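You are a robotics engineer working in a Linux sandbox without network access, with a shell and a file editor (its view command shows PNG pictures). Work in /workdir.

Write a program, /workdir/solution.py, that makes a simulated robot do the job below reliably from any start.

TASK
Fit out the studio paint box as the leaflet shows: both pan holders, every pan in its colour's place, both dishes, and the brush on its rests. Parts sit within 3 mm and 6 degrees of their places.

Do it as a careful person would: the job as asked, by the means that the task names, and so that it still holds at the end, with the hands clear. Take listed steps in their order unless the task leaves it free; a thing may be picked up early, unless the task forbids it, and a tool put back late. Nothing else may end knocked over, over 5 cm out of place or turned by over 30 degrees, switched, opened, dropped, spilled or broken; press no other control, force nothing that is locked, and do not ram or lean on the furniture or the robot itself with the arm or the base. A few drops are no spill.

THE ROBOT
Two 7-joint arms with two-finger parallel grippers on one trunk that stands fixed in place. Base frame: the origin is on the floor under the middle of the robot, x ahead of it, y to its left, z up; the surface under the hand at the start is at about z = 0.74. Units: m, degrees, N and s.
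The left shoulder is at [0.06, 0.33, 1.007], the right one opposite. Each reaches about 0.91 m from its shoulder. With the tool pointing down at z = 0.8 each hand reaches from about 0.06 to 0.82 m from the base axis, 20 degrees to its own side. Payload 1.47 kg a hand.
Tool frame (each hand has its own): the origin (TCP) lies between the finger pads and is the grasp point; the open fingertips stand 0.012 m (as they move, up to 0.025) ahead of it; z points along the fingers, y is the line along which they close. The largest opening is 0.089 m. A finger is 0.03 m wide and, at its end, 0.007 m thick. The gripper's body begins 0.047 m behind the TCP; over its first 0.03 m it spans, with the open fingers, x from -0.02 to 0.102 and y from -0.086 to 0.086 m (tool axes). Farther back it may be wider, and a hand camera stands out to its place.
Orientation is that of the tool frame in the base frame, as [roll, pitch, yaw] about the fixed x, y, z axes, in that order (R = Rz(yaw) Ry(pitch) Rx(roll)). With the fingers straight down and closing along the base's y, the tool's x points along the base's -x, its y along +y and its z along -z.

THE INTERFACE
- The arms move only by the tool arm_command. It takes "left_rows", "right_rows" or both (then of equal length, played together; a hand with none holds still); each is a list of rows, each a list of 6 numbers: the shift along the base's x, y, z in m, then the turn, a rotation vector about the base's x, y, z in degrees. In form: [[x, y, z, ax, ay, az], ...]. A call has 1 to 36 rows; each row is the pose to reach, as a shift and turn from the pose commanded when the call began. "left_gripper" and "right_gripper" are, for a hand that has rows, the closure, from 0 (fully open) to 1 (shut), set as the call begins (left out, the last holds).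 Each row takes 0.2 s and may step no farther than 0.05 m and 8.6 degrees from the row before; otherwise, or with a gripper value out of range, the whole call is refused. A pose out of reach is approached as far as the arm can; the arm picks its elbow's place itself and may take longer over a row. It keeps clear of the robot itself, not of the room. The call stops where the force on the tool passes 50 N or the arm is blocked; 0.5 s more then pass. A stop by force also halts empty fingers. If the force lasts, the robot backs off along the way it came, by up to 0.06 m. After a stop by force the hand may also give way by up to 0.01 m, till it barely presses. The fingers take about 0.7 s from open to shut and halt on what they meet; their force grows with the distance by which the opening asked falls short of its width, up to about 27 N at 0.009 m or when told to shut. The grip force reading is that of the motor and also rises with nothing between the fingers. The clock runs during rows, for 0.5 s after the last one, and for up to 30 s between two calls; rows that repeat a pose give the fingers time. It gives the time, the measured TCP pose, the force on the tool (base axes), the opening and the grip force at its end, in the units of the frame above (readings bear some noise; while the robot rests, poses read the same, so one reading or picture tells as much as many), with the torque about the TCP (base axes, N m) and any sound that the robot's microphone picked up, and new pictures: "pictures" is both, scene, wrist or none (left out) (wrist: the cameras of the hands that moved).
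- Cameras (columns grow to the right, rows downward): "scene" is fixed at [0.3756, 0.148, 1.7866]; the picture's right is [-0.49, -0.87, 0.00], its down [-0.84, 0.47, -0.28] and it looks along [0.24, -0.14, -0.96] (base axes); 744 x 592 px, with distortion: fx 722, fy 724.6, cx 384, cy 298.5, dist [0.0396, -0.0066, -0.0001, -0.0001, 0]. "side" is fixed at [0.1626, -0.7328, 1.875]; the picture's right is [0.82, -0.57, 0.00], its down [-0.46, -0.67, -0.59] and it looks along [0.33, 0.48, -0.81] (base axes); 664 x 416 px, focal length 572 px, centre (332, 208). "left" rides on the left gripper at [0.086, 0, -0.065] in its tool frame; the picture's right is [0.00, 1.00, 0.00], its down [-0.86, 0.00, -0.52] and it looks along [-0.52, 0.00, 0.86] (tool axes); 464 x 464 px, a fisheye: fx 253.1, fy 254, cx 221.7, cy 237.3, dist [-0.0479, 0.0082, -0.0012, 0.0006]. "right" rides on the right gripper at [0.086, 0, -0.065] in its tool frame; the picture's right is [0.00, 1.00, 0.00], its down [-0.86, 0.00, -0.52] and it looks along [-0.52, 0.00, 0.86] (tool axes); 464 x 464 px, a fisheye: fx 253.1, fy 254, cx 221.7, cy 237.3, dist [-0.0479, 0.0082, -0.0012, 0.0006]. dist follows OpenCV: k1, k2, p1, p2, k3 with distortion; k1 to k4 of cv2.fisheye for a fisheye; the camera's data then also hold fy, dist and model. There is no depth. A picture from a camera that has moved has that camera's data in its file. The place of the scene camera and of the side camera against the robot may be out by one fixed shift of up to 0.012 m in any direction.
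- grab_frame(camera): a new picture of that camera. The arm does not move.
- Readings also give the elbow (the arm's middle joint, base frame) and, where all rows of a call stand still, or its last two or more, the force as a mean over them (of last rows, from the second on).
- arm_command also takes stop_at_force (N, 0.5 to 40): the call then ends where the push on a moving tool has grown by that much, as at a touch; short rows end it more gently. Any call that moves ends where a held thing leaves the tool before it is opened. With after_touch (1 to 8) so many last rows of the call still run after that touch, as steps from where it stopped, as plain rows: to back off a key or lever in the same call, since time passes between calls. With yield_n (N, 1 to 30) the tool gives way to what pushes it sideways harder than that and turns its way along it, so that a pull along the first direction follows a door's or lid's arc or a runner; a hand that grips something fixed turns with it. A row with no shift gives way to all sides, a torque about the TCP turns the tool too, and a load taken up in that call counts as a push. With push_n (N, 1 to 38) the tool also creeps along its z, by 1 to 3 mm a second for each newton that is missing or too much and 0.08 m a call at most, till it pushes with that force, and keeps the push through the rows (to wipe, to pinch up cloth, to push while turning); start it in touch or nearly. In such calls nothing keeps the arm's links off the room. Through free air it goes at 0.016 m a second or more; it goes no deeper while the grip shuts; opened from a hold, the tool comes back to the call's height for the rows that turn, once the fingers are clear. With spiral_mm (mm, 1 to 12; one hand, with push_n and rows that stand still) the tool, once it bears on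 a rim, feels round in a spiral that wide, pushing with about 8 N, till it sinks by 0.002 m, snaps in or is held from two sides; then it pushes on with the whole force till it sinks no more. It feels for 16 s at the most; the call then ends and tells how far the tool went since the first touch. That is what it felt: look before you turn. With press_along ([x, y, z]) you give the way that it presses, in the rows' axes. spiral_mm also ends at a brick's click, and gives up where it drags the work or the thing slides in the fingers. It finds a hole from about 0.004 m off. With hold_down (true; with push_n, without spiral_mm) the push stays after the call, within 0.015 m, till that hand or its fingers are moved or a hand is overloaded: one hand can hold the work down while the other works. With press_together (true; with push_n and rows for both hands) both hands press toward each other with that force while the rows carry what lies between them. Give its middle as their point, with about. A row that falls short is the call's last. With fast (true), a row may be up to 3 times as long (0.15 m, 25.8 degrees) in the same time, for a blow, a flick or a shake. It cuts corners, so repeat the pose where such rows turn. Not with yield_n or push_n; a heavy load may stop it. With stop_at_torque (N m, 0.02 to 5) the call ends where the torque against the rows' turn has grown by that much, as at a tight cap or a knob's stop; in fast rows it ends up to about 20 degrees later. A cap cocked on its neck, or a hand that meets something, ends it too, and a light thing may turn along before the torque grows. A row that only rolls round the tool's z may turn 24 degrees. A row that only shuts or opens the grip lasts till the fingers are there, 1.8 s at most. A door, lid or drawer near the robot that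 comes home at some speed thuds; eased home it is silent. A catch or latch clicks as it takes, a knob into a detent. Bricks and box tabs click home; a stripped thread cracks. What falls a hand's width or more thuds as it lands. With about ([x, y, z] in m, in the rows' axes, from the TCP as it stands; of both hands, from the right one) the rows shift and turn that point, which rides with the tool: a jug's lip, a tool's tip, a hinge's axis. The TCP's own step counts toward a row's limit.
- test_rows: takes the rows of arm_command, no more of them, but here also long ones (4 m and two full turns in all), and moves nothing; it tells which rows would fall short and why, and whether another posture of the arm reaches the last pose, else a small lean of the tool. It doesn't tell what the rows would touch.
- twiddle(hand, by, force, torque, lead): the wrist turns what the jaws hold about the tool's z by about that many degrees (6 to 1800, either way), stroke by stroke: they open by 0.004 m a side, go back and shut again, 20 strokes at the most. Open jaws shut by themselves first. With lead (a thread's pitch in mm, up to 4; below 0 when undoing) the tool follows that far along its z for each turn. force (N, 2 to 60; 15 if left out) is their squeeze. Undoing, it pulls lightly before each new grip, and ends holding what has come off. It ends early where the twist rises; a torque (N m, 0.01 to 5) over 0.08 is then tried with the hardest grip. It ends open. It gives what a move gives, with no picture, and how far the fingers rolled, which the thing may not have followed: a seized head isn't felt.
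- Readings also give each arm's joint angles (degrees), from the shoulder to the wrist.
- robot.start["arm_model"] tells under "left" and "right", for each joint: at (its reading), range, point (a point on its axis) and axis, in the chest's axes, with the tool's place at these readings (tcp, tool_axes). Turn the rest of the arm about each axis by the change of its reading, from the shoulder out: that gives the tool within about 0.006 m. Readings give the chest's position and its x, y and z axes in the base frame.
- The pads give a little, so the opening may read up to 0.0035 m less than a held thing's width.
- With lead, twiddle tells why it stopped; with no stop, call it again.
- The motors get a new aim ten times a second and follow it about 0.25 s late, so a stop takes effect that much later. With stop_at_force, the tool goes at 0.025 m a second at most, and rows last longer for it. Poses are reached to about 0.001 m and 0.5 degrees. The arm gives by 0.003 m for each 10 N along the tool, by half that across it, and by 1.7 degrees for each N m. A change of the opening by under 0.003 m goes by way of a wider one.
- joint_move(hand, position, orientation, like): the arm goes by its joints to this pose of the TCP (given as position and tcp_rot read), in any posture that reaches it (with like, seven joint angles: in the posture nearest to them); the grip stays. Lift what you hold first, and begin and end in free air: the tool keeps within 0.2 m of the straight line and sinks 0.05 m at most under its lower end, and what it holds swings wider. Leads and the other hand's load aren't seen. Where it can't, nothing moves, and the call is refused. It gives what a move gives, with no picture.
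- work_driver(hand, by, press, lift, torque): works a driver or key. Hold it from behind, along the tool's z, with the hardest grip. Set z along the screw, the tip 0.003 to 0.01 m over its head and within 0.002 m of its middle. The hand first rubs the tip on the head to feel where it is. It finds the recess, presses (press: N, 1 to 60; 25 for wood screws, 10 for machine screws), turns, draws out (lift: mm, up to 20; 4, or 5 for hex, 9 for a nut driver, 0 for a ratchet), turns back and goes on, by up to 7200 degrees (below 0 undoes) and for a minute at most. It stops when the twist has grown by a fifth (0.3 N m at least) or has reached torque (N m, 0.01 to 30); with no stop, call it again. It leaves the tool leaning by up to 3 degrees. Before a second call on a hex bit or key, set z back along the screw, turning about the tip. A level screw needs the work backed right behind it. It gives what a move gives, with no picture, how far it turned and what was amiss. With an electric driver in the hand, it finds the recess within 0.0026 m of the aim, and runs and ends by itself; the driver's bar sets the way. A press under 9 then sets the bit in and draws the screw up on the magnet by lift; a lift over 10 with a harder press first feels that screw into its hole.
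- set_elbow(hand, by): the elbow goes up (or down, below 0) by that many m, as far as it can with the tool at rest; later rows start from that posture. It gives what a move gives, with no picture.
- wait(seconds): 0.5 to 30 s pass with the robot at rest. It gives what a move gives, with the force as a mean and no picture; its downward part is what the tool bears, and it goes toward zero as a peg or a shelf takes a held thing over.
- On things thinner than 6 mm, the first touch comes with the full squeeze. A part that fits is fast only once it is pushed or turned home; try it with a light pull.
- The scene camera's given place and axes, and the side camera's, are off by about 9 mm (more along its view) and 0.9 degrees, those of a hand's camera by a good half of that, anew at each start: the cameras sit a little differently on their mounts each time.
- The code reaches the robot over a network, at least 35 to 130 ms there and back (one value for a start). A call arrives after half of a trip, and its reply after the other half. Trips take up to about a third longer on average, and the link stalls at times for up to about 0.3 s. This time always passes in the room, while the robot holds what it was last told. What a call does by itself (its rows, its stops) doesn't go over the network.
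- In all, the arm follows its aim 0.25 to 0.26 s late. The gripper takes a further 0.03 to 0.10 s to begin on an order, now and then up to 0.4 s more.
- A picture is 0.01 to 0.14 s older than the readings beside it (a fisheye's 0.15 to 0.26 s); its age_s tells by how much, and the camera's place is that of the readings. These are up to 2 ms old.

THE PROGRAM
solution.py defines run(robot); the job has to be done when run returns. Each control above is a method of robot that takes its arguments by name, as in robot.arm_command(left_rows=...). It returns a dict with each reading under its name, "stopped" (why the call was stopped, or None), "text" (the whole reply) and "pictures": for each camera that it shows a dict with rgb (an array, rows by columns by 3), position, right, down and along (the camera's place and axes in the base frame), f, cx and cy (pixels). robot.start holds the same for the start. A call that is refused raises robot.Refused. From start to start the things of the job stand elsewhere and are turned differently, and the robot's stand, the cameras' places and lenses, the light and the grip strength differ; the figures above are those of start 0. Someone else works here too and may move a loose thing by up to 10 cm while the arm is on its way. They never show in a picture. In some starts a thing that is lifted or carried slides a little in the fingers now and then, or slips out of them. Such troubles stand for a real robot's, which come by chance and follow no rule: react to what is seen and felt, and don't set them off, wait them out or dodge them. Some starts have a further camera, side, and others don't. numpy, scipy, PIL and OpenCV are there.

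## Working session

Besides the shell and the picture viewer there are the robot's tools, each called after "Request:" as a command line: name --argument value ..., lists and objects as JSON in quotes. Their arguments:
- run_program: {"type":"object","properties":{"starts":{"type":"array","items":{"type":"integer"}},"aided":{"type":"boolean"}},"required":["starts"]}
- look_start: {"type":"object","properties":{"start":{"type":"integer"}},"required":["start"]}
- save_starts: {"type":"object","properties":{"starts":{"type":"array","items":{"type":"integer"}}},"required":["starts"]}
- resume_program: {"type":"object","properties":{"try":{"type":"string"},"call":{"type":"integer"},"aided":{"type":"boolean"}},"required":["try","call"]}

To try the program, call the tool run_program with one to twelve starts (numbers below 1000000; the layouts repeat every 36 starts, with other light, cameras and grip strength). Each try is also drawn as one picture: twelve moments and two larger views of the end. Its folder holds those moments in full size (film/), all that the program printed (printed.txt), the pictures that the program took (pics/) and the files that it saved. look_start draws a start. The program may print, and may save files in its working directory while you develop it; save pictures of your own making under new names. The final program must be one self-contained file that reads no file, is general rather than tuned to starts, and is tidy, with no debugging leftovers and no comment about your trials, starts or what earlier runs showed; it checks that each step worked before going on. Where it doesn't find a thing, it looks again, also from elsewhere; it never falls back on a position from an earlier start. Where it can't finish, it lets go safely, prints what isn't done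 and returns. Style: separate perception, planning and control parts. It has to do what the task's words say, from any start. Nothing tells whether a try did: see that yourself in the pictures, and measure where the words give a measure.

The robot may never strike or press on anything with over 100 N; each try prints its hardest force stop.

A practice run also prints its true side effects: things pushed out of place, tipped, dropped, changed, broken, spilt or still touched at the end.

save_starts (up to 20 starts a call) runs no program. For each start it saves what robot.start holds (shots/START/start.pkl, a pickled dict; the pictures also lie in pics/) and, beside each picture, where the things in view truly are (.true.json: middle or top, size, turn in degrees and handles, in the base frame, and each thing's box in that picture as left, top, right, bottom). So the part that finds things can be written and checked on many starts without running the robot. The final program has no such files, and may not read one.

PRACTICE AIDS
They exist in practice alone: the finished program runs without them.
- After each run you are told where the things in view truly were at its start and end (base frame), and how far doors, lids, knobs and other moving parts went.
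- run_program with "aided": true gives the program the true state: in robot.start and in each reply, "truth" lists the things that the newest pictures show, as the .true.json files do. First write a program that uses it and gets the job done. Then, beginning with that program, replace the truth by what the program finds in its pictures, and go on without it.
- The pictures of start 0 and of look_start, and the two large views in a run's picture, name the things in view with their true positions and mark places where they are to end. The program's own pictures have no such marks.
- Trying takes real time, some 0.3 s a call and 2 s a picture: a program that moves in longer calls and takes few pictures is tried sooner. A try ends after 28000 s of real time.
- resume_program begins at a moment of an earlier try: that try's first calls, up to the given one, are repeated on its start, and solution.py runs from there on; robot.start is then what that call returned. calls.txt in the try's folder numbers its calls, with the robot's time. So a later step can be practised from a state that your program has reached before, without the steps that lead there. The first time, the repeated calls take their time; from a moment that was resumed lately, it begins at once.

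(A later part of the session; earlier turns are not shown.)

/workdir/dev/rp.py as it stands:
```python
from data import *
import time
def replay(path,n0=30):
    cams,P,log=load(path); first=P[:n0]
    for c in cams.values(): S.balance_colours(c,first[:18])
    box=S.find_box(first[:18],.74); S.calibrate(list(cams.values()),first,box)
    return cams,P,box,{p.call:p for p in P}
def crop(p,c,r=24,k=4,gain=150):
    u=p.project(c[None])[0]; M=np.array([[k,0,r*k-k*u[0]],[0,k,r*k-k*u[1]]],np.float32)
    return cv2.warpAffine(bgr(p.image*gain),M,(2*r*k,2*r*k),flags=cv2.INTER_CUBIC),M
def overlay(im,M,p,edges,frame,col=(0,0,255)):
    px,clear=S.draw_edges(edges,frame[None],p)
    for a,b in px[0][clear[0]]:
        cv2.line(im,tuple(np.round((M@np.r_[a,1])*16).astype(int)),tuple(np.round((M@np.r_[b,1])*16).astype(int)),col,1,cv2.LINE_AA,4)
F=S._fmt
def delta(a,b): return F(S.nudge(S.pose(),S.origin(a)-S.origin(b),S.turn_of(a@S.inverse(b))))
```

```bash
cd /workdir && cat src/28_scene.py
```

```text
# ----------------------------------------------------------------------------------------------
# Perception: the scene as a whole
# ----------------------------------------------------------------------------------------------

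def refit(thing, pictures, moves, cover, contents=()):
    """A thing's pose in these pictures, if it is within a few mm of where it was, and how well they show it.

    The edges of its `contents` stand in for those that they hide.
    """
    if not pictures:
        return thing.frame, 0.0
    if thing.shape not in PANS:
        edges = Edges.join(thing.shape.edges, *[c.shape.edges.at(inverse(thing.frame) @ c.frame) for c in contents])
        return fit(edges, thing.frame, pictures, moves, (5, 3, 2), cover)
    rough, fine = (PanScore(pictures, thing.position, slack, bool(thing.seat)) for slack in (1 * MM, 0.3 * MM))
    frames, _ = rough.climb(thing.shape, thing.frame[None], 1 * MM, 3, moves, rounds=3, count=60)
    frames, scores = fine.climb(thing.shape, frames, 0.5 * MM, 2, moves, rounds=4, count=60)
    by_paint, share = fit(thing.shape.edges, frames[0], pictures, moves, (2.5, 1.5), cover)
    return by_paint if share > 0.45 and lean_of(thing.frame) < 60 else frames[0], scores[0]


def stands_proud(thing, quality, pictures, cover):
    """Whether the pictures show a part clearly better with an edge on the rim of its hollow than lying in it."""
    leans = [(0, 0, 0), (9, 0, 0), (-9, 0, 0), (0, 12, 0), (0, -12, 0)]
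    guesses = above(thing.frame, 2 * MM) @ pose(turn=leans if thing.shape in PANS else leans[:1])
    frame, rating = max((refit(replace(thing, frame=guess), pictures, FREE, cover) for guess in guesses),
                        key=lambda match: match[1])
    body = thing.shape.solids[0]
    rise = (body.at(frame).corners() - body.at(thing.frame).corners())[..., 2].max()
    note("proud", thing.shape.name, rise / MM, rating - quality, inverse(thing.frame) @ frame)
    return rise > 3.3 * MM and rating > quality + 0.11


def ground(table):
    return Solids.spanning((-500, 2000, -2000, 2000, -40, 0)).at(level(0, 0, table))


def solids_of(things):
    return Solids.join([thing.solids for thing in things])


class Scene:
    """What is on the table and where, and which part is meant for which place."""

    FAINT, SEEN, DISH_SEEN, CLEAR, SURE = 0.1, 0.3, 0.42, 0.47, 0.55

    def __init__(self, box, leaflet, paints):
        self.box, self.leaflet, self.paints = box, leaflet, paints
        self.table = box.position[2] - BOX.size[2]
        self.mats, self.stands, self.parts, self.clutter = [], [], [], Solids()
        self.misses = []

    def _bearers(self):
        return [self.box] + self.mats + [part for part in self.fitted() if part.shape in HOLDERS]

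    def _things(self):
        return [self.box, self.leaflet] + self.mats + self.stands + self.parts

    def floors(self):
        """The surfaces on which a part may lie flat."""
        return Solids.join([ground(self.table)] + [thing.solids[0] for thing in self._bearers()])

    def obstacles(self, without=None):
        """Everything that stands on those surfaces."""
        bearers = self._bearers()
        return Solids.join([self.clutter] + [thing.solids[1:] if thing in bearers else thing.solids
                                             for thing in self._things() if thing is not without])

    def _kit(self):
        """The box with what sits in it, the surfaces that have hollows being as low as those."""
        bearers = self._bearers()
        return Solids.join([Solids.join([thing.solids[0].at(pose(-HOLLOW * UP)), thing.solids[1:]])
                            if thing in bearers else thing.solids for thing in [self.box] + self.fitted()])

    def _surroundings(self):
        """What a loose pan may rest against, other than its like."""
        things = [self.leaflet] + self.mats + self.stands + [part for part in self.loose() if part.shape not in PANS]
        return Solids.join([ground(self.table), self._kit(), solids_of(things)])

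    def cover(self, without=None):
        """What may hide a thing from a camera."""
        return solids_of([self.leaflet] + [part for part in self.parts if part is not without])

    def seated(self, place):
        return next((part for part in self.parts if part.seat is place), None)

    def fitted(self):
        """The parts that sit in their places, the holders first."""
        return sorted((part for part in self.parts if part.seat), key=lambda part: part.seat.step)

    def loose(self):
        return [part for part in self.parts if not part.seat]

    def empty_places(self):
        return [place for place in PLACES if not self.seated(place)]

    def base_of(self, place):
        """The thing that takes the part for this place."""
        return place.within and self.seated(place.within) or self.box

    def target(self, place):
        base = self.base_of(place)
        return base.frame @ (place.frame if base is self.box else inverse(place.within.frame) @ place.frame)

    def lies_at(self, part, place):
        return np.linalg.norm(part.position - origin(self.target(place))) < 8 * MM

    def doubtful(self, part):
        """Whether a part needs a closer look before it is gripped."""
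        plain = part.shape in PANS and part.upright and part.quality > self.SURE and not self._missed(part)
        plain = plain and not np.isfinite(self.box.solids.top(part.position)[0])
        return not (part.inspected or plain)

    def _missed(self, part):
        return any(np.linalg.norm(part.position - miss) < 4 * MM for miss in self.misses)

    def _misfit(self, part, place):
        """Below 0 if this part may be the one for this place; the more a pan leans, the less its colour tells."""
        misfit = 0.2 - part.quality + 0.05 * np.linalg.norm(part.position - origin(self.target(place)))
        if part.shape not in PANS:
            return misfit
        apart = 0.1 if part.tint is None else tint_distance(part.tint[None], self.paints[place.shape])[0, place.pocket]
        apart = min(apart, 0.25) * np.interp(lean_of(part.frame), [10, 60], [1, 0.4])
        return misfit + 3 * apart if apart < 0.14 else 1.0

    def choice(self):
        """The loose part that is meant for each empty place."""
        places, parts = self.empty_places(), self.loose()
        misfits = np.array([[self._misfit(part, place) if part.shape is place.shape else 1.0 for part in parts]
                            for place in places]).reshape(len(places), len(parts))
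        pairs = zip(*linear_sum_assignment(np.minimum(misfits, 0)))
        return {places[i]: parts[j] for i, j in pairs if misfits[i, j] < 0}

    def _likely(self):
        """The chosen parts, and for each pan's place that has none the two faint matches that come nearest."""
        chosen = self.choice()
        likely = list(chosen.values())
        faint = [part for part in self.loose()
                 if part.shape in PANS and part.quality < self.CLEAR and part not in likely]
        for place in self.empty_places():
            if place.shape in PANS and place not in chosen:
                misfits = np.array([self._misfit(part, place) for part in faint])
                likely += [faint[n] for n in np.argsort(misfits)[:2] if misfits[n] < 0.22]
        return likely

    def blockers(self, place, part):
        """The other loose parts that lie on or right beside a place."""
        return [other for other in self.loose() if other is not part
                and other.solids.clearance(place.shape.solids, self.target(place)) < 10 * MM]

    def neighbours(self, part):
        """The other loose parts that may keep the hand from a part."""
        return [other for other in self.loose()
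                if other is not part and other.solids.distances(part.position).min() < 60 * MM]

    def _shift(self, thing, frame):
        """Give a thing a new pose; the box and what sits in it move as one."""
        kit, motion = [self.box] + self.fitted(), frame @ inverse(thing.frame)
        for moved in kit if thing in kit else [thing]:
            moved.frame = motion @ moved.frame

    def track(self, thing, picture, hidden=Solids()):
        """Bring a thing's place up to date from one close picture; false if it isn't there."""
        pans = [part for part in self.fitted() if thing.seat and part.seat.within is thing.seat]
        frame, quality = refit(thing, [picture], SLIDING, Solids.join([self.cover(thing), hidden]), pans)
        note("track", thing, frame, quality)
        if quality < self.SEEN or np.linalg.norm(origin(frame) - thing.position) > 5 * MM:
            return False
        if thing.shape is BRUSH:  # One view along the brush tells little of where its ends are.
            frame = frame @ pose([-(inverse(thing.frame) @ frame)[0, 3], 0, 0])
        self._shift(thing, frame)
        return True

    def sight(self, part, picture):
        """Track a part before it is gripped. If it was missed here before and then found again, it is only hidden."""
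        if self.track(part, picture) or self._missed(part):
            return True
        self.misses.append(part.position)
        return False

    def confirm(self, part, place, pictures, closely=False):
        """Whether these pictures show the part sitting in this place; it is marked accordingly.

        Only close pictures from several sides tell whether it is all the way down.
        """
        target, cover = self.target(place), self.cover(part)
        top = pose([0, 0, part.shape.size[2] / 2])
        views = best_pictures(pictures, origin(target @ top), 5)
        frame, quality = refit(Thing(part.shape, target, seat=place), views, SLIDING, cover)
        offset, tint = inverse(target) @ frame, part.tint
        sits = (quality > self.SEEN and np.linalg.norm(origin(offset)) < 2.3 * MM
                and abs(wrap(yaw_of(offset), part.shape.period)) < 6)
        if sits and part.shape in PANS:
            tint = colour_at(origin(frame @ top), views)
            sits = tint_distance(tint[None], self.paints[part.shape])[0, place.pocket] < 0.16
            note("tint", place.name, tint_distance(tint[None], self.paints[part.shape])[0].round(2))
        if sits and closely and len(views) > 1:
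            sits = not stands_proud(Thing(part.shape, frame, seat=place), quality, views, cover)
        note("confirm", place.name, sits, len(views), offset, quality)
        if sits:
            part.seat, part.frame, part.tint = place, frame, tint
        else:
            part.unseat()
        return sits

    def check_kit(self, pictures, closely=False):
        """Find the box again, and confirm all that sat in it; closely, also that no two colours are mixed up."""
        self._follow_box(pictures)
        for part in self.fitted():
            self.confirm(part, part.seat, pictures, closely)
        for shape in PANS if closely else ():
            pans = [part for part in self.fitted() if part.shape is shape]
            tints = np.reshape([pan.tint for pan in pans], (-1, 3))
            apart = tint_distance(tints, self.paints[shape][[pan.seat.pocket for pan in pans]])
            rows, columns = linear_sum_assignment(apart)
            if np.trace(apart) > apart[rows, columns].sum() + 0.06:
                for row in rows[rows != columns]:
                    pans[row].unseat()

    def match_again(self, part, pictures):
        """Put what close pictures show of a part in its stead."""
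        self.parts.remove(part)
        floors = self.floors()
        if part.shape in PANS:
            found = match_pan(part.position, pictures, floors, self._kit(), self._surroundings(), part)
        elif part.shape is DISH:
            found = match_dish(part.position, pictures, floors, part)
        else:
            found = match_long_thing(part.shape, level(*part.position[:2], self.table, yaw_of(part.frame)), pictures)
        note("again", part, found)
        if found.quality > (self.DISH_SEEN if part.shape is DISH else self.SEEN):
            self.parts.append(replace(found, inspected=True))

    def update(self, pictures, thorough=False):
        """Find everything anew in an overview; a thorough search also tries what only one picture hints at."""
        self.parts = self.fitted()
        self.check_kit(pictures)
        unsure, self.parts = self.loose(), self.fitted()
        self.mats = find_mats(pictures, self.table)
        self._find_long_parts(pictures)
        self._find_small_parts(pictures, 1 if thorough else 2)
        likely = self._likely()
        self.parts = [part for part in self.parts if part.seat or part in likely or part.quality > self.CLEAR]
        self.parts += [part for part in unsure if solids_of(self.loose()).distances(part.position).min(initial=1) > 0]
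        self.clutter = find_clutter(pictures, self.table, solids_of(self._things()))

    def _follow_box(self, pictures):
        """Find the box again; what sits in it goes with it."""
        frame, quality = refit(self.box, best_pictures(pictures, self.box.position, 8), SLIDING, self.cover())
        note("box", self.box, frame, quality)
        if quality < 0.5 and (box := find_box(pictures, self.table)):
            views = best_pictures(pictures, box.position, 8)
            for guess in box.frame @ spin(2, np.array([0, 180])):
                cover = solids_of(self.fitted()).at(guess @ inverse(self.box.frame))
                frame, quality = max((frame, quality), fit(BOX.edges, guess, views, SLIDING, (8, 5, 3, 2), cover),
                                     key=lambda match: match[1])
        self._shift(self.box, frame)

    def _find_long_parts(self, pictures):
        """The holders and the brush, and the stands on which they were laid out."""
        known = solids_of([self.leaflet] + self.parts)
        for shapes, hue in ((HOLDERS, "holder"), ((BRUSH,), "brush")):
            missing = [shape for shape in shapes if all(part.shape is not shape for part in self.parts)]
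            if missing:
                self.parts += find_long_things(missing, hue, pictures, self.table, ground(self.table), known)
        cradles = [Thing(CRADLE, part.frame @ pose([0, 0, -11 * MM])) for part in self.loose()
                   if part.shape is BRUSH and part.position[2] - self.floors().top(part.position)[0] > 8 * MM]
        self.stands = cradles or [stand for stand in self.stands if stand.shape is CRADLE]
        if not any(part.shape in HOLDERS for part in self.loose()):
            known = solids_of([self.leaflet, self.box] + self.parts + self.stands)
            beds = solids_of(self.mats).grown(30 * MM)
            self.stands += find_long_things([STRIP, STRIP], "strip", pictures, self.table, beds, known)

    def _find_small_parts(self, pictures, votes):
        floors = self.floors()
        cover = solids_of([self.leaflet] + self.parts)
        patches = [even_patches(picture, floors, cover) for picture in pictures]
        missing = sum(place.shape is DISH for place in self.empty_places())
        if missing:
            dishes = [match_dish(spot, pictures, floors) for spot in agreed_spots(patches, (350, 2600), 16 * MM, 1)]
            self.parts += apart_from_each_other([dish for dish in dishes if dish.quality > self.DISH_SEEN])[:missing]
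        spots = agreed_spots(patches, (25, 560), 9 * MM, votes)
        taken = solids_of(self.fitted() + [part for part in self.loose() if part.shape is DISH])
        for on_parts in (False, True):
            if any(place.shape in PANS and place not in self.choice() for place in self.empty_places()):
                self._find_pans([spot for spot in spots if np.isfinite(taken.top(spot)[0]) == on_parts], pictures)

    def _find_pans(self, spots, pictures):
        floors, kit, solids, pans = self.floors(), self._kit(), self._surroundings(), []
        for spot in spots:
            if not np.isfinite(solids_of([pan for pan in pans if pan.quality > 0.5]).top(spot)[0]):
                pans.append(match_pan(spot, pictures, floors, kit, solids))
        self.parts += apart_from_each_other([pan for pan in pans if pan.quality > self.FAINT])


def apart_from_each_other(things):
    """The best matches first, without those that lie inside a better one."""
    kept = []
    for thing in sorted(things, key=lambda thing: -thing.quality):
        if solids_of(kept).distances(thing.position).min(initial=1) > 4 * MM:
            kept.append(thing)
    return kept
```

```bash
cd /workdir && cat src/50_job.py
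```

```text
# ----------------------------------------------------------------------------------------------
# The job: getting about, looking and handling
# ----------------------------------------------------------------------------------------------

class Worker:
    """Both arms, of which one is out at a time, and the scene as far as they have seen it."""

    ROUGH_TABLE = 0.74
    OVERVIEW = [(x, y, slant) for x, slant, ys in ((0.41, 16, (0.5, 0.3, 0.1)), (0.6, 6, (0.1, 0.3, 0.5)),
                                                   (0.79, -6, (0.5, 0.3, 0.1))) for y in ys]
    WIDER_VIEW = [(x, y, slant) for x, slant, ys in ((0.33, 16, (0.6, 0.2, 0)), (0.51, 11, (0, 0.2, 0.4, 0.6)),
                                                     (0.7, 0, (0.6, 0.4, 0.2, 0)), (0.86, -10, (0.2, 0.4))) for y in ys]
    ALL_ROUND = ((0, 31), (70, 11), (105, -4), (0, -9), (-70, 11), (-105, -4))
    SCRUBS = np.array([1.0, 1.6, 2.3]) * MM
    MOST_SWIVEL = 65.0

    def __init__(self, robot):
        self.arms = {side: Arm(robot, side) for side in SIDES}
        self.scene, self.busy, self.load = None, None, None
        self.failed_picks = []

    def planner(self, without=None):
        reaches = {side: arm.reach for side, arm in self.arms.items()}
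        if not self.scene:
            return Planner(reaches, ground(self.ROUGH_TABLE))
        return Planner(reaches, self.scene.floors(), self.scene.obstacles(without), self.failed_picks)

    # Getting about

    def _rest(self, arm):
        return tool_pose([0.33, 0.48 * arm.reach.outward, self.ROUGH_TABLE + 0.24], 180 + 20 * arm.reach.outward)

    def _travel(self, arm, goal, opening=None, look=False, lift=0.0):
        """Take a hand to a pose by a free route, first straight up by `lift`."""
        load = padded_hand(min(arm.opening, opening or 1), max(arm.opening, opening or 0))
        if self.load:
            load = Solids.join([load, self.load.solids])
        path = self.planner().route(arm.side, above(arm.tool, lift), goal, load)
        if path is None:
            raise Trouble(f"the {arm.side} arm has no free route")
        return arm.follow(path, opening, look)

    def _reach_out(self, arm, goal, opening):
        """Take an empty hand to a pose and give its picture from there; the other arm makes way."""
        if self.busy is not arm or arm.swivel > self.MOST_SWIVEL:
            self.park()
        self.busy = arm
        return self._travel(arm, goal, opening, look=True)

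    def park(self):
        """Bring the arm that is out to its rest, in its usual posture."""
        arm, self.busy = self.busy, None
        if arm:
            try:
                self._travel(arm, self._rest(arm))
            except Trouble:
                arm.follow([above(arm.tool, 2 * HOVER)])
                arm.swing(self._rest(arm))
            if arm.swivel > self.MOST_SWIVEL / 2:
                with suppress(Trouble):
                    arm.swing(self._rest(arm))

    def withdraw(self):
        """Set down whatever is between the fingers, and take the hand away."""
        arm, load, self.load = self.busy, self.load, None
        if load and arm.opening > 5 * MM:
            arm.lower(above(arm.tool, -0.15))
        if load:
            arm.set_opening(min(arm.opening + 8 * MM, OPENINGS[-1]))
        if arm and arm.tool[2, 3] < self.ROUGH_TABLE + 0.1:
            arm.follow([above(arm.tool)], step=15 * MM)
        self.park()

    # Looking

    def _in_turn(self):
        return sorted(self.arms.values(), key=lambda arm: arm is not self.busy)

    def _views(self, arm, wishes):
        """Pictures from the viewpoints nearest to these (target, azimuth, slant, distance)."""
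        planner = self.planner()
        views = [planner.viewpoint(arm.side, arm.camera.mount, *wish) for wish in wishes]
        return [self._reach_out(arm, tool, OPENINGS[-2]) for tool, cost in views if np.isfinite(cost)]

    def _overview(self, spots, turn=0):
        pictures = []
        for arm in self._in_turn():
            sign = arm.reach.outward
            targets = [(np.array([x, y * sign, self.ROUGH_TABLE]), slant) for x, y, slant in spots]
            pictures += self._views(arm, [(target, arm.reach.bearing(target) + turn * sign, slant, 0.24)
                                          for target, slant in targets])
        return pictures

    def _round_the_box(self, box):
        pictures = []
        for arm in self._in_turn():
            bearing = arm.reach.bearing(box.position)
            pictures += self._views(arm, [(box.position, bearing + turn, tilt, 0.19) for turn, tilt in self.ALL_ROUND])
        return pictures

    def _close_ups(self, part):
        """Pictures of a part from three sides, by the better arm for it.

        A pan on edge is seen from front and back, and a tipped dish from the side to which it opens.
        """
        planner, point, lean = self.planner(), part.position, lean_of(part.frame)
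        facing = np.degrees(np.arctan2(part.frame[1, 2], part.frame[0, 2]))

        def wishes(arm):
            bearing, slant, turns = arm.reach.bearing(point), 26, np.array([-110, 0, 110])
            if part.shape in PANS and abs(lean - 90) < 35:
                front = wrap(facing - bearing, 180)
                slant, turns = 40, front - np.copysign([0, 90, 180], front)
            elif part.shape is DISH and lean > 20:
                turns = facing - bearing + np.array([-55, 0, 55])
            return [(point, bearing + turn, slant, 0.16) for turn in turns]

        def effort(arm):
            costs = [min(planner.viewpoint(arm.side, arm.camera.mount, *wish)[1], 10) for wish in wishes(arm)]
            return sum(costs) + 1.5 * (arm is not self.busy) + max(-point[1] * arm.reach.outward, 0) / 0.1

        arm = min(self.arms.values(), key=effort)
        return self._views(arm, wishes(arm))

    def get_to_know(self):
        """Find the box, fit the cameras' mounts on it, read the leaflet and find all the rest."""
        for arm in self.arms.values():
            arm.swing(self._rest(arm))
        cameras, pictures = [arm.camera for arm in self.arms.values()], []
        for spots in (self.OVERVIEW, self.WIDER_VIEW):
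            pictures += self._overview(spots)
            for camera in cameras:
                balance_colours(camera, pictures)
            if box := find_box(pictures, self.ROUGH_TABLE):
                pictures += self._round_the_box(box)
                calibrate(cameras, pictures, box)
                leaflet = find_leaflet(pictures, box.position[2] - BOX.size[2])
                if leaflet and box.quality > 0.5:
                    self.scene = Scene(box, leaflet, read_leaflet(pictures, leaflet))
                    self.scene.update(pictures)
                    note("scene", self.scene)
                    return
        raise Trouble("the box or the leaflet is nowhere to be seen")

    def survey(self, thorough=False):
        pictures = self._overview(self.OVERVIEW) + (self._overview(self.WIDER_VIEW, 60) if thorough else [])
        self.scene.update(pictures, thorough)
        note("scene", self.scene)

    def look_over(self):
        """Check from all sides that every part in the box sits as it should."""
        self.scene.check_kit(self._round_the_box(self.scene.box), closely=True)

    def inspect(self, part, place=None):
        """Look at a part closely: does it sit in its place, or else how does it lie?"""
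        pictures = self._close_ups(part)
        if not (place and self.scene.lies_at(part, place) and self.scene.confirm(part, place, pictures, closely=True)):
            self.scene.match_again(part, pictures)

    # Handling

    def _pick(self, arm, move):
        part, hover = move.part, above(move.part.frame @ move.pick)
        picture = self._reach_out(arm, hover, move.grips.opening)
        if arm.swivel > self.MOST_SWIVEL:
            picture = self._reach_out(arm, hover, move.grips.opening)
        if not self.scene.sight(part, picture):
            raise Trouble(f"the {part.shape.name} is not where it was seen")
        tool = part.frame @ move.pick
        try:
            self._grip(arm, move, tool)
        except Trouble:
            self.failed_picks.append(tool)
            raise

    def _grip(self, arm, move, tool):
        part = move.part
        if arm.lower(tool) and arm.height_over(tool) > 1.5 * MM:
            raise Trouble(f"the hand met something on its way down to the {part.shape.name}")
        arm.set_opening(0.0)
        self.scene.parts.remove(part)
        self.load = Thing(part.shape, squared(inverse(arm.tool) @ part.frame, move.hold))
        note("held", self.load.frame @ move.hold, arm.opening / MM)
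        self._check_hold(arm, move)

    def _check_hold(self, arm, move):
        if not move.holds(arm.opening):
            raise Trouble(f"the fingers do not hold the {move.part.shape.name} as they should")

    def _holding_at(self, frame):
        """The tool pose that has the held part at this pose."""
        return frame @ inverse(self.load.frame)

    def _insert(self, arm, move):
        """Bring the held part into its place, feeling for the hollow if it lands on the rim; true once it is home."""
        place, scene = move.place, self.scene
        picture = self._travel(arm, above(self._holding_at(scene.target(place) @ move.goal)), look=True,
                               lift=HOVER)
        self._check_hold(arm, move)
        if not scene.track(scene.base_of(place), picture, self.load.solids.at(arm.tool)):
            raise Trouble("the box is not where it was seen")
        home = self._holding_at(scene.target(place) @ move.goal)
        arm.feel_down(home, 9 * MM, 2 * MM)
        heights = [arm.height_over(home)]
        note("insert", inverse(home) @ arm.tool)
        for width in self.SCRUBS:
            if 1.9 * MM < heights[-1] < 12 * MM and not has_sunk_home(place.shape, heights):
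                arm.scrub(home, width)
                heights.append(arm.height_over(home))
                note("scrub", inverse(home) @ arm.tool)
        return has_sunk_home(place.shape, heights)

    def _set_down(self, arm, frame):
        tool = self._holding_at(frame)
        self._travel(arm, above(tool), lift=HOVER)
        arm.feel_down(tool, 5 * MM, 7 * MM)

    def _let_go(self, arm, move):
        """Open the fingers and draw the hand straight up; gives a picture from there."""
        move.part.frame, move.part.inspected = arm.tool @ self.load.frame, False
        arm.set_opening(move.grips.release)
        self.load = None
        self.scene.parts.append(move.part)
        return arm.follow([above(arm.tool)], look=True, step=15 * MM)

    def carry(self, move):
        """Make a transfer and check its outcome; a part that will not go home is set down on the table."""
        arm, part, place = self.arms[move.side], move.part, move.place
        note("carry", move)
        self._pick(arm, move)
        source = arm.tool @ self.load.frame
        try:
            home = bool(place) and (self._insert(arm, move) or self._insert(arm, move))
        except Trouble:
            if move.holds(arm.opening):
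                self._set_down(arm, source)
                self._let_go(arm, move)
            raise
        if not home:
            spot = self.planner().resting_spot(move, yaw_of(self.scene.box.frame)) if place else move.goal
            self._set_down(arm, source if spot is None else spot)
        picture = self._let_go(arm, move)
        if home and part.shape not in HOLDERS:
            self.scene.track(self.scene.base_of(place), picture)
            if self.scene.confirm(part, place, [picture]):
                return
        self.inspect(part, place)


def has_sunk_home(shape, heights):
    """Judge by the hand's heights over home, at the first touch and after each scrub.

    A small part that has slid in the fingers stands higher, but still drops into its hollow or stays there.
    """
    if heights[-1] <= 1.9 * MM:
        return True
    return shape not in HOLDERS and len(heights) > 1 and (heights[-1] < 2.9 * MM or heights[0] - heights[-1] > 3 * MM)


# ----------------------------------------------------------------------------------------------
# The job: deciding what to do next
# ----------------------------------------------------------------------------------------------

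class Stuck(Trouble):
    """With what is known of the scene, no move leads on."""


class Job:
    """Works through the leaflet's steps; after any setback the whole table is surveyed anew."""

    MOST_SETBACKS = 16
    MOST_TRIES = 10
    MOST_CHECKS = 3

    def __init__(self, robot):
        self.worker = Worker(robot)
        self.tries, self.checks = Counter(), 0
        self.uncovered = self.unchecked = False

    @property
    def scene(self):
        return self.worker.scene

    def _survey(self, thorough=False):
        self.worker.survey(thorough)
        self.uncovered = False

    def _carry(self, move, place):
        self.tries[place] += 1
        self.unchecked = True
        self.uncovered |= move.part.shape in HOLDERS
        self.worker.carry(move)

    def _plan(self, part, place):
        """The next move for a part: into its place, or first onto the open table if that is much safer."""
        planner, target = self.worker.planner(part), self.scene.target(place)
        direct = planner.to_place(part, place, target)
        if direct and (direct.cost < 1.2 or self.tries[place] >= 2):
            return direct
        detour = planner.aside(part, yaw_of(target))
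        return direct if direct and (not detour or direct.cost < detour.cost + 1.0) else detour

    def _clear_away(self, parts, place):
        """For the sake of a place, inspect or move the uppermost of these parts that allows it; false if none does."""
        homes = {part: home for home, part in self.scene.choice().items()}
        for part in sorted(parts, key=lambda part: -part.position[2]):
            if self.scene.doubtful(part):
                self.worker.inspect(part, homes.get(part))
                return True
            if move := self.worker.planner(part).aside(part, yaw_of(self.scene.box.frame)):
                self.uncovered |= part.shape not in PANS
                self._carry(move, place)
                return True
        return False

    def _advance(self, places):
        """Make one look or move toward filling these places."""
        scene, chosen = self.scene, self.scene.choice()
        for place in places:
            part = chosen.get(place)
            blockers = scene.blockers(place, part)
            if self._clear_away(blockers, place):
                return None
            if part and (scene.doubtful(part) or scene.lies_at(part, place) and not part.inspected):
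                return self.worker.inspect(part, place)
            if part and not blockers and (move := self._plan(part, place)):
                return self._carry(move, place)
        for part in scene.loose():
            if part not in chosen.values() and not part.inspected and not chosen.keys() >= set(places):
                return self.worker.inspect(part)
        if not any(self._clear_away(scene.neighbours(chosen[place]), place) for place in places if place in chosen):
            self.tries.update(dict.fromkeys(places, 3))
            raise Stuck("no way was found to fill " + names_of(places))

    def _next_places(self):
        """The empty places of the earliest step, without those that were given up."""
        places = [place for place in self.scene.empty_places() if self.tries[place] < self.MOST_TRIES
                  and (not place.within or self.scene.seated(place.within))]
        return [place for place in places if place.step == places[0].step]

    def _fill(self):
        """Fill the places, with a survey once large parts hide nothing any more and a check at the end."""
        while (places := self._next_places()) or self.unchecked and self.checks < self.MOST_CHECKS:
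            if not places:
                self.worker.look_over()
                self.checks, self.unchecked = self.checks + 1, False
            elif self.uncovered and places[0].shape not in HOLDERS:
                self._survey()
            else:
                self._advance(places)

    def work(self):
        """Do the job; gives the places that are still empty."""
        setback = None
        for _ in range(self.MOST_SETBACKS):
            try:
                self.worker.withdraw()
                if self.scene:
                    self._survey(thorough=isinstance(setback, Stuck))
                else:
                    self.worker.get_to_know()
                self._fill()
                break
            except Exception as trouble:  # Whatever the fault, the hand has to let go and the work may still be saved.
                print(f"Setback: {trouble}.")
                setback = trouble
        with suppress(Trouble):
            self.worker.withdraw()
        return self.scene.empty_places() if self.scene else PLACES


def names_of(places):
    return ", ".join(place.name for place in places)


def run(robot):
    empty = Job(robot).work()
    print(f"Not done: {names_of(empty)}." if empty else "The paint box is fitted out.")
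```

```bash
cd /workdir && ls -la runs/023_start52 runs/023_start57 | head -40; cat dev/t54.py; cat dev/ends.py; cat dev/final.sh; ps aux | grep python | head
```

```text
runs/023_start52:
total 98400
drwxr-xr-x   4 agent agent     4096 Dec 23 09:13 .
drwxr-xr-x 112 agent agent     4096 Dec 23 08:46 ..
-rw-r--r--   1 agent agent    13790 Jan  1  1970 calls.txt
drwxr-xr-x   2 agent agent     4096 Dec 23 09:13 film
-rw-r--r--   1 agent agent  1212146 Jan  1  1970 film.png
-rw-r--r--   1 agent agent    42269 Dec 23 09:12 log.txt
drwxr-xr-x   2 agent agent    28672 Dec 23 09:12 pics
-rw-r--r--   1 agent agent      407 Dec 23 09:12 printed.txt
-rw-r--r--   1 agent agent 99303524 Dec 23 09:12 rec.pkl
-rw-r--r--   1 agent agent   120278 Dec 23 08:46 solution.py

runs/023_start57:
total 76012
drwxr-xr-x   4 agent agent     4096 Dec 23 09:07 .
drwxr-xr-x 112 agent agent     4096 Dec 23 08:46 ..
-rw-r--r--   1 agent agent    10772 Jan  1  1970 calls.txt
drwxr-xr-x   2 agent agent     4096 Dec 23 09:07 film
-rw-r--r--   1 agent agent  1190475 Jan  1  1970 film.png
-rw-r--r--   1 agent agent    34763 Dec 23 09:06 log.txt
drwxr-xr-x   2 agent agent    20480 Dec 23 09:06 pics
-rw-r--r--   1 agent agent      496 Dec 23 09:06 printed.txt
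-rw-r--r--   1 agent agent 76424247 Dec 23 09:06 rec.pkl
-rw-r--r--   1 agent agent   120278 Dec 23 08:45 solution.py
# why is a pan at (x,y) missed in an update?  t54 RUN x y
from bench import *
R=Run(sys.argv[1]); c=np.array([float(sys.argv[2]),float(sys.argv[3]),751])*S.MM; ims=[]
for st in R.steps:
    if st['kind']!='update': continue
    sc,a=R.live(st); P=a[0]; sc=scene(st['after']); near=[F(p) for p in sc.parts if np.linalg.norm(p.position-c)<.03]
    sc.parts=[p for p in sc.parts if p.seat or p.shape not in S.PANS]
    fl=sc.floors(); cover=S.solids_of([sc.leaflet]+[p for p in sc.parts if p.shape is not S.DISH or p.seat])
    pat=[S.even_patches(p,fl,cover) for p in P]
    print(st['call'],a[1:],len(P),'kept',near)
    for p,q in zip(P,pat):
        q=q[np.linalg.norm(q[:,:2]-c[:2],axis=1)<.025]
        if len(q): print('   ',p.call,[((r[:3]-c)/S.MM).round(0).tolist()+[round(r[3])] for r in q])
    for votes in (2,1):
        for s in S.agreed_spots(pat,(25,560),9*S.MM,votes):
            if np.linalg.norm((s-c)[:2])<.025: print('  votes',votes,((s-c)/S.MM).round(0),F(S.match_pan(s,P,fl,sc._kit(),sc._surroundings())))
    ims+=[crop(p,c,k=5)[0] for p in (S.best_pictures(P,c,5)*5)[:5]]
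cv2.imwrite('/workdir/v/m.png',np.vstack([np.hstack(ims[i:i+5]) for i in range(0,min(len(ims),20),5)]))
# rectified top view of the box from the last look-over pictures of runs
from data import *
from rp import *
out=[]
for d in sorted(glob.glob('/workdir/runs/'+sys.argv[1])):
    cams,P,box,C=replay(d); V=[p for p in P[-12:]]
    fr,q=S.fit(S.BOX.edges,box.frame,V,S.SLIDING,(8,5,3,2))
    u,v=np.meshgrid(np.arange(-120,120,.6),np.arange(88,-88,-.6)); pts=S.transform(fr,np.c_[u.ravel(),v.ravel(),0*u.ravel()+10]*S.MM).reshape(u.shape+(3,))
    best=sorted(V,key=lambda p:-p.shows(p.project(pts[::8,::8])).mean()+.3*np.linalg.norm((p.eye-S.origin(fr))[:2]))[0]
    im=bgr(S.sample(best.image,best.project(pts))*150); cv2.putText(im,d.split('/')[-1],(4,14),0,.5,(0,0,255),1); out.append(im)
while len(out)%4: out.append(0*out[0])
cv2.imwrite('/workdir/v/m.png',np.vstack([np.hstack(out[i:i+4]) for i in range(0,len(out),4)]))
#!/bin/sh
# final.sh OUT : the program without the dev notes and hook
cat /workdir/src/*.py | grep -v '^ *note(' | python -c "import sys; sys.stdout.write(sys.stdin.read().rstrip() + '\n')" > ${1:-/workdir/solution.py}
agent    12724  0.0  0.0   4320  2660 ?        S    09:23   0:00 grep python
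```

```bash
cd /workdir && cat runs/023_start52/printed.txt | cut -c1-200 | head -30; echo; cat runs/023_start57/printed.txt | cut -c1-200 | head -30; cat src/26_pans.py
```

```text
Setback: the fingers do not hold the full pan as they should.
Setback: no way was found to fill full pan 5.
Setback: the full pan is not where it was seen.
Setback: no way was found to fill full pan 5.
Setback: the right hand stopped short (stopped in row 13 (right hand): the held thing left the tool; the commanded pose is now the measured one).
The paint box is fitted out.
calls 572 real 1545s cpu 344s

Setback: the left hand stopped short (stopped in row 8 (left hand): the held thing left the tool; the commanded pose is now the measured one).
Setback: the fingers do not hold the full pan as they should.
Setback: the left arm has no free route.
Setback: the left hand stopped short (stopped in row 3 (left hand): the held thing left the tool; the commanded pose is now the measured one).
Setback: the full pan is not where it was seen.
The paint box is fitted out.
calls 451 real 1260s cpu 230s
# ----------------------------------------------------------------------------------------------
# Perception: pans and dishes, found where a small patch of even colour has a closed border
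# ----------------------------------------------------------------------------------------------

def even_patches(picture, floors, cover):
    """Where such patches lie if they are a pan's height over the ground, and their areas (mm2)."""
    image = cv2.GaussianBlur(picture.image, (0, 0), 0.8)
    squares = sum(cv2.Sobel(image, -1, *way) ** 2 for way in ((1, 0), (0, 1)))
    slope = np.sqrt(squares.mean(2)) / 8 / (image.mean(2) + 0.4)
    patches = []
    for limit in (0.015, 0.035):
        even = (slope < limit) | (picture.camera.mask(picture.opening) == 0)
        _, _, stats, middles = cv2.connectedComponentsWithStats(even.astype(np.uint8), connectivity=4)
        compact = (stats[:, 4] >= 8) & (stats[:, 4] > 0.3 * stats[:, 2] * stats[:, 3])
        patches.append(np.c_[middles, stats[:, 4]][compact])
    patches = np.concatenate(patches)
    rays = rotate(picture.frame, picture.camera.rays(patches[:, :2]))
    rays, counts = rays[rays[:, 2] < -0.45], patches[rays[:, 2] < -0.45, 2]
    points = np.tile(origin(floors.frames[0]), (len(rays), 1))
    for _ in range(3):
        ranges = (floors.top(points) + 11 * MM - picture.eye[2]) / rays[:, 2]
        points = picture.eye + rays * ranges[:, None]
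    areas = counts * (ranges / picture.camera.focal[0] / MM) ** 2 / -rays[:, 2]
    within = np.all((WORK_AREA[0] < points[:, :2]) & (points[:, :2] < WORK_AREA[1]), axis=1)
    return np.c_[points, areas][within & (ranges < 0.42) & ~cover.hide(picture.eye, points)]


def agreed_spots(patches, areas, radius, least):
    """Where at least so many pictures have a patch whose area lies within these bounds, the surest first."""
    kept = [p[(areas[0] < p[:, 3]) & (p[:, 3] < areas[1]), :3] for p in patches]
    points, sources = np.concatenate(kept), np.repeat(np.arange(len(kept)), [len(k) for k in kept])
    together = np.linalg.norm(points[:, None, :2] - points[:, :2], axis=2) < radius
    votes = np.array([len(set(sources[row])) for row in together], int)
    spots = []
    for index in np.argsort(-votes)[:np.sum(votes >= least)]:
        spot = points[together[index]].mean(0)
        if all(np.linalg.norm((spot - other)[:2]) > 1.25 * radius for other in spots):
            spots.append(spot)
    return spots


def match_dish(spot, pictures, floors, guess=None):
    """The dish that the pictures show best near a spot: about level, or else tipped steeply against something."""
    views = best_pictures(pictures, spot, 5)
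    rough, fine = EdgeScore(views, 2.0), EdgeScore(views)

    def search(first, frames):
        frames, _ = rough.climb(DISH.edges, first.best(DISH.edges, frames, 5), 1.5 * MM, 7, rounds=3, count=30)
        frames, _ = fine.climb(DISH.edges, frames, 0.7 * MM, 4, rounds=4, count=30)
        match = level_or_leaning(DISH, frames[0], views)
        sunk = max(-floors.clearance(DISH.solids, match.frame) - 6 * MM, 0)
        return replace(match, quality=match.quality - 0.03 * sunk / MM)

    shifts = np.arange(-10, 11, 2.5) * MM
    x, y, lift = grid(shifts, shifts, np.arange(4, 20, 3) * MM)
    dish = search(rough, level(spot[0] + x, spot[1] + y, floors.top(spot) + lift))
    if guess and not guess.upright:
        dish = max(dish, search(rough, nudge(guess.frame, turn=TIPPINGS / 2)), key=lambda match: match.quality)
    tops = floors.top(spot + 3 * np.c_[x, y, 0 * x])
    if dish.quality > 0.55 or np.ptp(tops) < 2 * MM:
        return dish
    shifts = np.arange(-14, 15, 4) * MM
    x, y, lift, yaw, lean = grid(shifts, shifts, np.arange(16, 32, 5) * MM, np.arange(0, 360, 30), [28, 48])
    tipped = search(EdgeScore(views[:3], 2.8), level(spot[0] + x, spot[1] + y, tops.min() + lift, yaw) @ spin(1, lean))
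    return max(dish, tipped, key=lambda match: match.quality)


LEANS = pose(turn=[[(25, 0, 0), (-25, 0, 0), (0, 35, 0), (0, -35, 0)],
                   [(25, 28, 0), (-25, 28, 0), (25, -28, 0), (-25, -28, 0)]])
TIPPINGS = np.stack(grid([0, 14, -14], [0, 14, -14], [0]), 1)


def depth_below(shape, frame):
    """How far a shape's body reaches below its origin at this pose."""
    return np.abs(frame[..., 2, :3]) @ shape.size / 2


def levelled(frame):
    """The same pose, but lying flat on a face if it very nearly does."""
    axis = frame[:3, np.abs(frame[2, :3]).argmax()]
    turn = turn_between(axis * np.sign(axis[2]), UP)
    return nudge(frame, turn=turn) if np.linalg.norm(turn) < 7 else frame


def match_pan(spot, pictures, floors, kit, solids, guess=None):
    """The pan that the pictures show best near a spot: level on any face, or leaning where the ground is uneven.

    Over the `kit` it may also lie in a hollow, or on what is already there. With a `guess` the pictures are
    close ones, which also tell a pan that has stopped halfway in tipping over.
    """
    shifts = (np.arange(-9, 10, 3) if guess else np.arange(-6, 7, 3)) * MM
    x, y, yaw = grid(shifts, shifts, np.arange(0, 180, 15))
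    around = np.c_[x, y, 0 * x]
    solids, floor, in_kit = solids.near(spot, 0.15), floors.top(spot + around), kit.top(spot)[0]
    levels = [(floor, 0)] + [(in_kit, 0.15 * (in_kit > floor.max() + MM))] * int(np.isfinite(in_kit))
    tops = np.array([bed.top(spot + 3 * around[::12]) for bed in (floors, solids)])
    lowest, uneven = tops.min(1).mean(), np.ptp(tops) > 2 * MM
    middle = np.r_[spot[:2], floor.max() + 10 * MM]
    views = best_pictures(pictures, middle, 5, solids)
    rough, fine = PanScore(views[:3], middle, 1.5 * MM), PanScore(views, middle)
    found = [Thing(HALF_PAN, pose(spot), 0.0)]

    def search(shape, frames, moves, rounds, doubt):
        frames = frames[solids.near(spot, 40 * MM).distances(origin(frames)).min(0, initial=1) > 4 * MM]
        if len(frames):
            frames, _ = rough.climb(shape, rough.best(shape, frames, 4), 1.4 * MM, 6, moves, rounds, 6 * rounds)
            frames, scores = fine.climb(shape, frames[:2], 0.7 * MM, 3, moves, rounds, 8 * rounds)
            sunk = max(-solids.clearance(shape.solids, frames[0]) - 2.5 * MM, 0)
            found.append(Thing(shape, levelled(frames[0]), scores[0] - doubt - 0.15 * sunk / MM))

    for shape in PANS:
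        for lie, (z, doubt) in itertools.product(pose(turn=LIES[:3]), levels):
            search(shape, level(spot[0] + x, spot[1] + y, z + depth_below(shape, lie), yaw) @ lie, SLIDING, 3, doubt)
        for leans in LEANS if uneven else ():
            search(shape, np.concatenate([level(spot[0] + x, spot[1] + y, lowest + depth_below(shape, lean), yaw) @ lean
                                          for lean in leans]), FREE, 5, 0.12)
    for seed in (guess, max(found, key=lambda pan: pan.quality)) if guess else ():
        for frames in np.array_split(nudge(seed.frame, turn=TIPPINGS), 3):
            search(seed.shape, frames, FREE, 6, 0 if np.isfinite(in_kit) else 0.12)
    pan = read_paint(max(found, key=lambda pan: pan.quality), pictures, solids)
    if guess and 1 < lean_of(pan.frame) < 60:
        by_paint, share = fit(pan.shape.edges, pan.frame, views, FREE, (2.5, 1.5), solids)
        pan.frame = levelled(by_paint) if share > 0.6 else pan.frame
    return pan


def read_paint(pan, pictures, solids):
    """Tell a pan's painted face from its white base, by colour or by a lighter rim; the pan is turned over to suit.

    Of a pan on edge only the lowest rim tells, whose inner wall catches the light.
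    """
    on_edge = abs(lean_of(pan.frame) - 90) < 30
    along, side = grid([-0.5, 0, 0.5], [-1, 1])
    border = np.r_[np.c_[along, side], np.c_[side, along]]
    rings = np.array([np.c_[border * (pan.shape.size[:2] / 2 - inset), np.full(len(border), pan.shape.size[2] / 2)]
                      for inset in np.array([5.5, 3.2, 2.6, 2] if on_edge else [4, 2, 1.3, 0.65, 0]) * MM])

    def look(frame):
        normal, points = frame[:3, 2], transform(frame, rings)
        spot = points[0].mean(0) + 3 * MM * (UP - normal * normal[2])
        views = best_pictures([p for p in pictures if unit(p.eye - spot) @ normal > 0.3], spot, 5, solids)
        if not views:
            return 0.08, frame, None
        tint = colour_at(spot, views)
        points = points[:, np.argsort(points[-1, :, 2])[:3]] if on_edge else points
        light = np.array([sample(p.image, p.project(points)).mean(2) for p in views]) + 0.02
        lighter = np.median(np.quantile(light[:, 1:].max(1) / light[:, 0], 0.35, axis=1))
        note("paint", saturation(tint), lighter)
        return saturation(tint) + max(lighter - 1, 0), frame, tint

    _, pan.frame, pan.tint = max(look(pan.frame), look(pan.frame @ spin(1, 180)), key=lambda side: side[0])
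    return pan


def tint_distance(a, b):
    """Between every colour of a (rows) and of b (columns): mostly by hue, a little by lightness."""
    a, b = (np.c_[c / (c.sum(1, keepdims=True) + 0.01), 0.15 * np.log(c.mean(1) + 0.05)] for c in (a, b))
    return np.linalg.norm(a[:, None] - b, axis=2)
```

```bash
cd /workdir && for i in $(seq 1 55); do if pgrep -f dev/snap.py >/dev/null; then sleep 10; else break; fi; done; ls -la runs/023_start5[27]/snap.pkl; tail -3 /tmp/s1.txt /tmp/s2.txt | cut -c1-200
```

```text
-rw-r--r-- 1 agent agent 1404544 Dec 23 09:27 runs/023_start52/snap.pkl
-rw-r--r-- 1 agent agent 1252501 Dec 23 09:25 runs/023_start57/snap.pkltail: option used in invalid context -- 3
```

```bash
cd /workdir && time python dev/t54.py 023_start52 597 29 2>&1 | cut -c1-220 | tail -60
```

```text
  votes 1 [ 12. -21.  17.] <half pan 608.6,8.0,768.3 y0 l0 q0.00>
  votes 1 [-19.  13.  -1.] <half pan 573.8,35.3,744.3 y-15 l180 q0.09>
304 [True] 44 kept ['<full pan 597.0,29.5,748.8 y76 l90 q0.87>']
    261 [[-1.0, -2.0, -1.0, 134], [-11.0, 15.0, -1.0, 23], [-1.0, -2.0, -1.0, 174], [3.0, 5.0, -1.0, 7]]
    262 [[-3.0, 13.0, -1.0, 34]]
    265 [[8.0, -18.0, 17.0, 222], [-17.0, -16.0, 17.0, 267]]
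    266 [[16.0, -3.0, -1.0, 19]]
    276 [[-6.0, 5.0, -1.0, 67], [4.0, 15.0, -1.0, 29], [16.0, -5.0, -1.0, 15], [-6.0, 6.0, -1.0, 108]]
    281 [[2.0, 2.0, -1.0, 132], [6.0, 10.0, -1.0, 29], [-8.0, -8.0, -1.0, 48], [2.0, 2.0, -1.0, 164]]
    282 [[16.0, -11.0, -1.0, 22], [23.0, 2.0, -1.0, 31]]
    288 [[17.0, -6.0, -1.0, 22], [0.0, -9.0, -1.0, 43], [-3.0, 2.0, -1.0, 129], [-3.0, 2.0, -1.0, 173]]
    295 [[20.0, -9.0, -1.0, 20], [1.0, 1.0, -1.0, 135], [1.0, 1.0, -1.0, 172]]
    296 [[7.0, 17.0, -1.0, 15]]
    301 [[12.0, 16.0, -1.0, 32], [4.0, 6.0, -1.0, 162]]
    302 [[-4.0, 2.0, -1.0, 128], [-8.0, 13.0, -1.0, 23], [-4.0, 2.0, -1.0, 163]]
  votes 2 [-1.  3. -1.] <full pan 597.0,29.4,748.8 y-104 l90 q0.87>
  votes 2 [ 5. 14. -1.] <full pan 597.7,33.7,749.7 y-98 l116 q0.60>
  votes 1 [-1.  3. -1.] <full pan 597.0,29.4,748.8 y-104 l90 q0.87>
  votes 1 [ 5. 14. -1.] <full pan 597.7,33.7,749.7 y-98 l116 q0.60>
  votes 1 [23.  2. -1.] <full pan 624.6,32.4,744.3 y4 l0 q0.12>
  votes 1 [  8. -18.  17.] <half pan 615.1,8.7,758.3 y94 l0 q0.13>
329 [False] 18 kept []
    314 [[-1.0, -2.0, -1.0, 140], [14.0, 2.0, -1.0, 9], [-1.0, -2.0, -1.0, 173], [1.0, 6.0, -1.0, 8]]
    315 [[0.0, 12.0, -1.0, 59]]
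    318 [[15.0, 2.0, -1.0, 43], [0.0, 13.0, -1.0, 35]]
    319 [[16.0, -2.0, -1.0, 16]]
    329 [[-6.0, 5.0, -1.0, 71], [4.0, 15.0, -1.0, 29], [15.0, -4.0, -1.0, 22], [-6.0, 6.0, -1.0, 105]]
  votes 2 [ 2. 13. -1.] <half pan 603.9,54.8,756.3 y-53 l90 q0.02>
  votes 1 [ 2. 13. -1.] <half pan 603.9,54.8,756.3 y-53 l90 q0.02>
  votes 1 [-1. -2. -1.] <full pan 596.5,29.2,748.8 y-110 l90 q0.58>
  votes 1 [15.  2. -1.] <half pan 619.8,30.8,748.8 y-174 l90 q0.04>
379 [True] 44 kept ['<full pan 597.0,29.3,748.8 y-104 l90 q0.91>']
    336 [[-18.0, 15.0, -1.0, 11]]
    337 [[-1.0, -2.0, -1.0, 127], [13.0, 3.0, -1.0, 17], [-1.0, -2.0, -1.0, 158], [-5.0, 7.0, -1.0, 7]]
    338 [[0.0, 12.0, -1.0, 56]]
    341 [[4.0, -14.0, 17.0, 123], [-18.0, -17.0, 17.0, 211], [16.0, 6.0, -1.0, 38]]
    342 [[15.0, -4.0, -1.0, 21]]
    352 [[-6.0, 5.0, -1.0, 72], [15.0, -4.0, -1.0, 22], [-6.0, 5.0, -1.0, 109]]
    356 [[1.0, 2.0, -1.0, 132], [-7.0, -8.0, -1.0, 39], [-5.0, 13.0, -1.0, 13], [1.0, 2.0, -1.0, 167]]
    357 [[24.0, 0.0, -1.0, 28]]
    363 [[16.0, -7.0, -1.0, 61], [-4.0, 1.0, -1.0, 127], [-4.0, -8.0, -1.0, 37], [-5.0, 11.0, -1.0, 39], [-3.0, 1.0, -1.0, 166]]
    370 [[1.0, 0.0, -1.0, 133], [-5.0, 12.0, -1.0, 56], [-6.0, -8.0, -1.0, 142], [1.0, 0.0, -1.0, 168]]
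    371 [[1.0, 7.0, -1.0, 134]]
    376 [[12.0, 16.0, -1.0, 27], [4.0, 6.0, -1.0, 165]]
    377 [[16.0, 4.0, -1.0, 15], [16.0, -2.0, -1.0, 9], [18.0, -9.0, -1.0, 11], [-4.0, 2.0, -1.0, 123], [-23.0, 2.0, -1.0, 11], [-4.0, 2.0, -1.0, 163]]
  votes 2 [-1.  2. -1.] <full pan 597.0,29.3,748.8 y-104 l90 q0.91>
  votes 1 [-1.  2. -1.] <full pan 597.0,29.3,748.8 y-104 l90 q0.91>
  votes 1 [16.  6. -1.] <full pan 623.4,31.9,744.3 y6 l0 q0.08>
  votes 1 [16. -7. -1.] <full pan 623.9,31.9,744.3 y3 l0 q0.10>
  votes 1 [  4. -14.  17.] <half pan 611.1,8.8,758.3 y89 l0 q0.03>
439 [False] 18 kept []
    424 [[5.0, -14.0, -1.0, 10]]
    425 [[8.0, -14.0, -1.0, 100]]
    428 [[5.0, -13.0, 17.0, 96], [-11.0, -18.0, 17.0, 470], [-18.0, -11.0, -1.0, 65]]
    439 [[-4.0, 15.0, -1.0, 26]]
  votes 2 [-20. -13.  -1.] <half pan 573.8,29.9,744.3 y136 l0 q0.01>
  votes 2 [  6. -13.   8.] <full pan 600.8,8.6,768.3 y-179 l90 q0.05>
  votes 1 [-20. -13.  -1.] <half pan 573.8,29.9,744.3 y136 l0 q0.01>
  votes 1 [  6. -13.   8.] <full pan 600.8,8.6,768.3 y-179 l90 q0.05>
  votes 1 [-4. 15. -1.] <half pan 599.2,36.6,744.3 y-45 l180 q0.05>
real	0m18.648s
user	0m18.389s
sys	0m0.308s
```

```bash
cd /workdir && cp -r src v/src_024 && sh dev/final.sh /workdir/solution.py && python -m py_compile solution.py && wc solution.py && grep -n "note(\|open(\|pickle\|truth\|import " solution.py | head -20; cp solution.py v/final_024.py
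```

```text
  2329  13658 114769 solution.py
7:import functools
8:import itertools
9:from collections import Counter
10:from collections.abc import Sequence
11:from contextlib import suppress
12:from dataclasses import dataclass, field, replace
14:import cv2
15:import numpy as np
16:from scipy.optimize import linear_sum_assignment
17:from scipy.spatial.transform import Rotation
```

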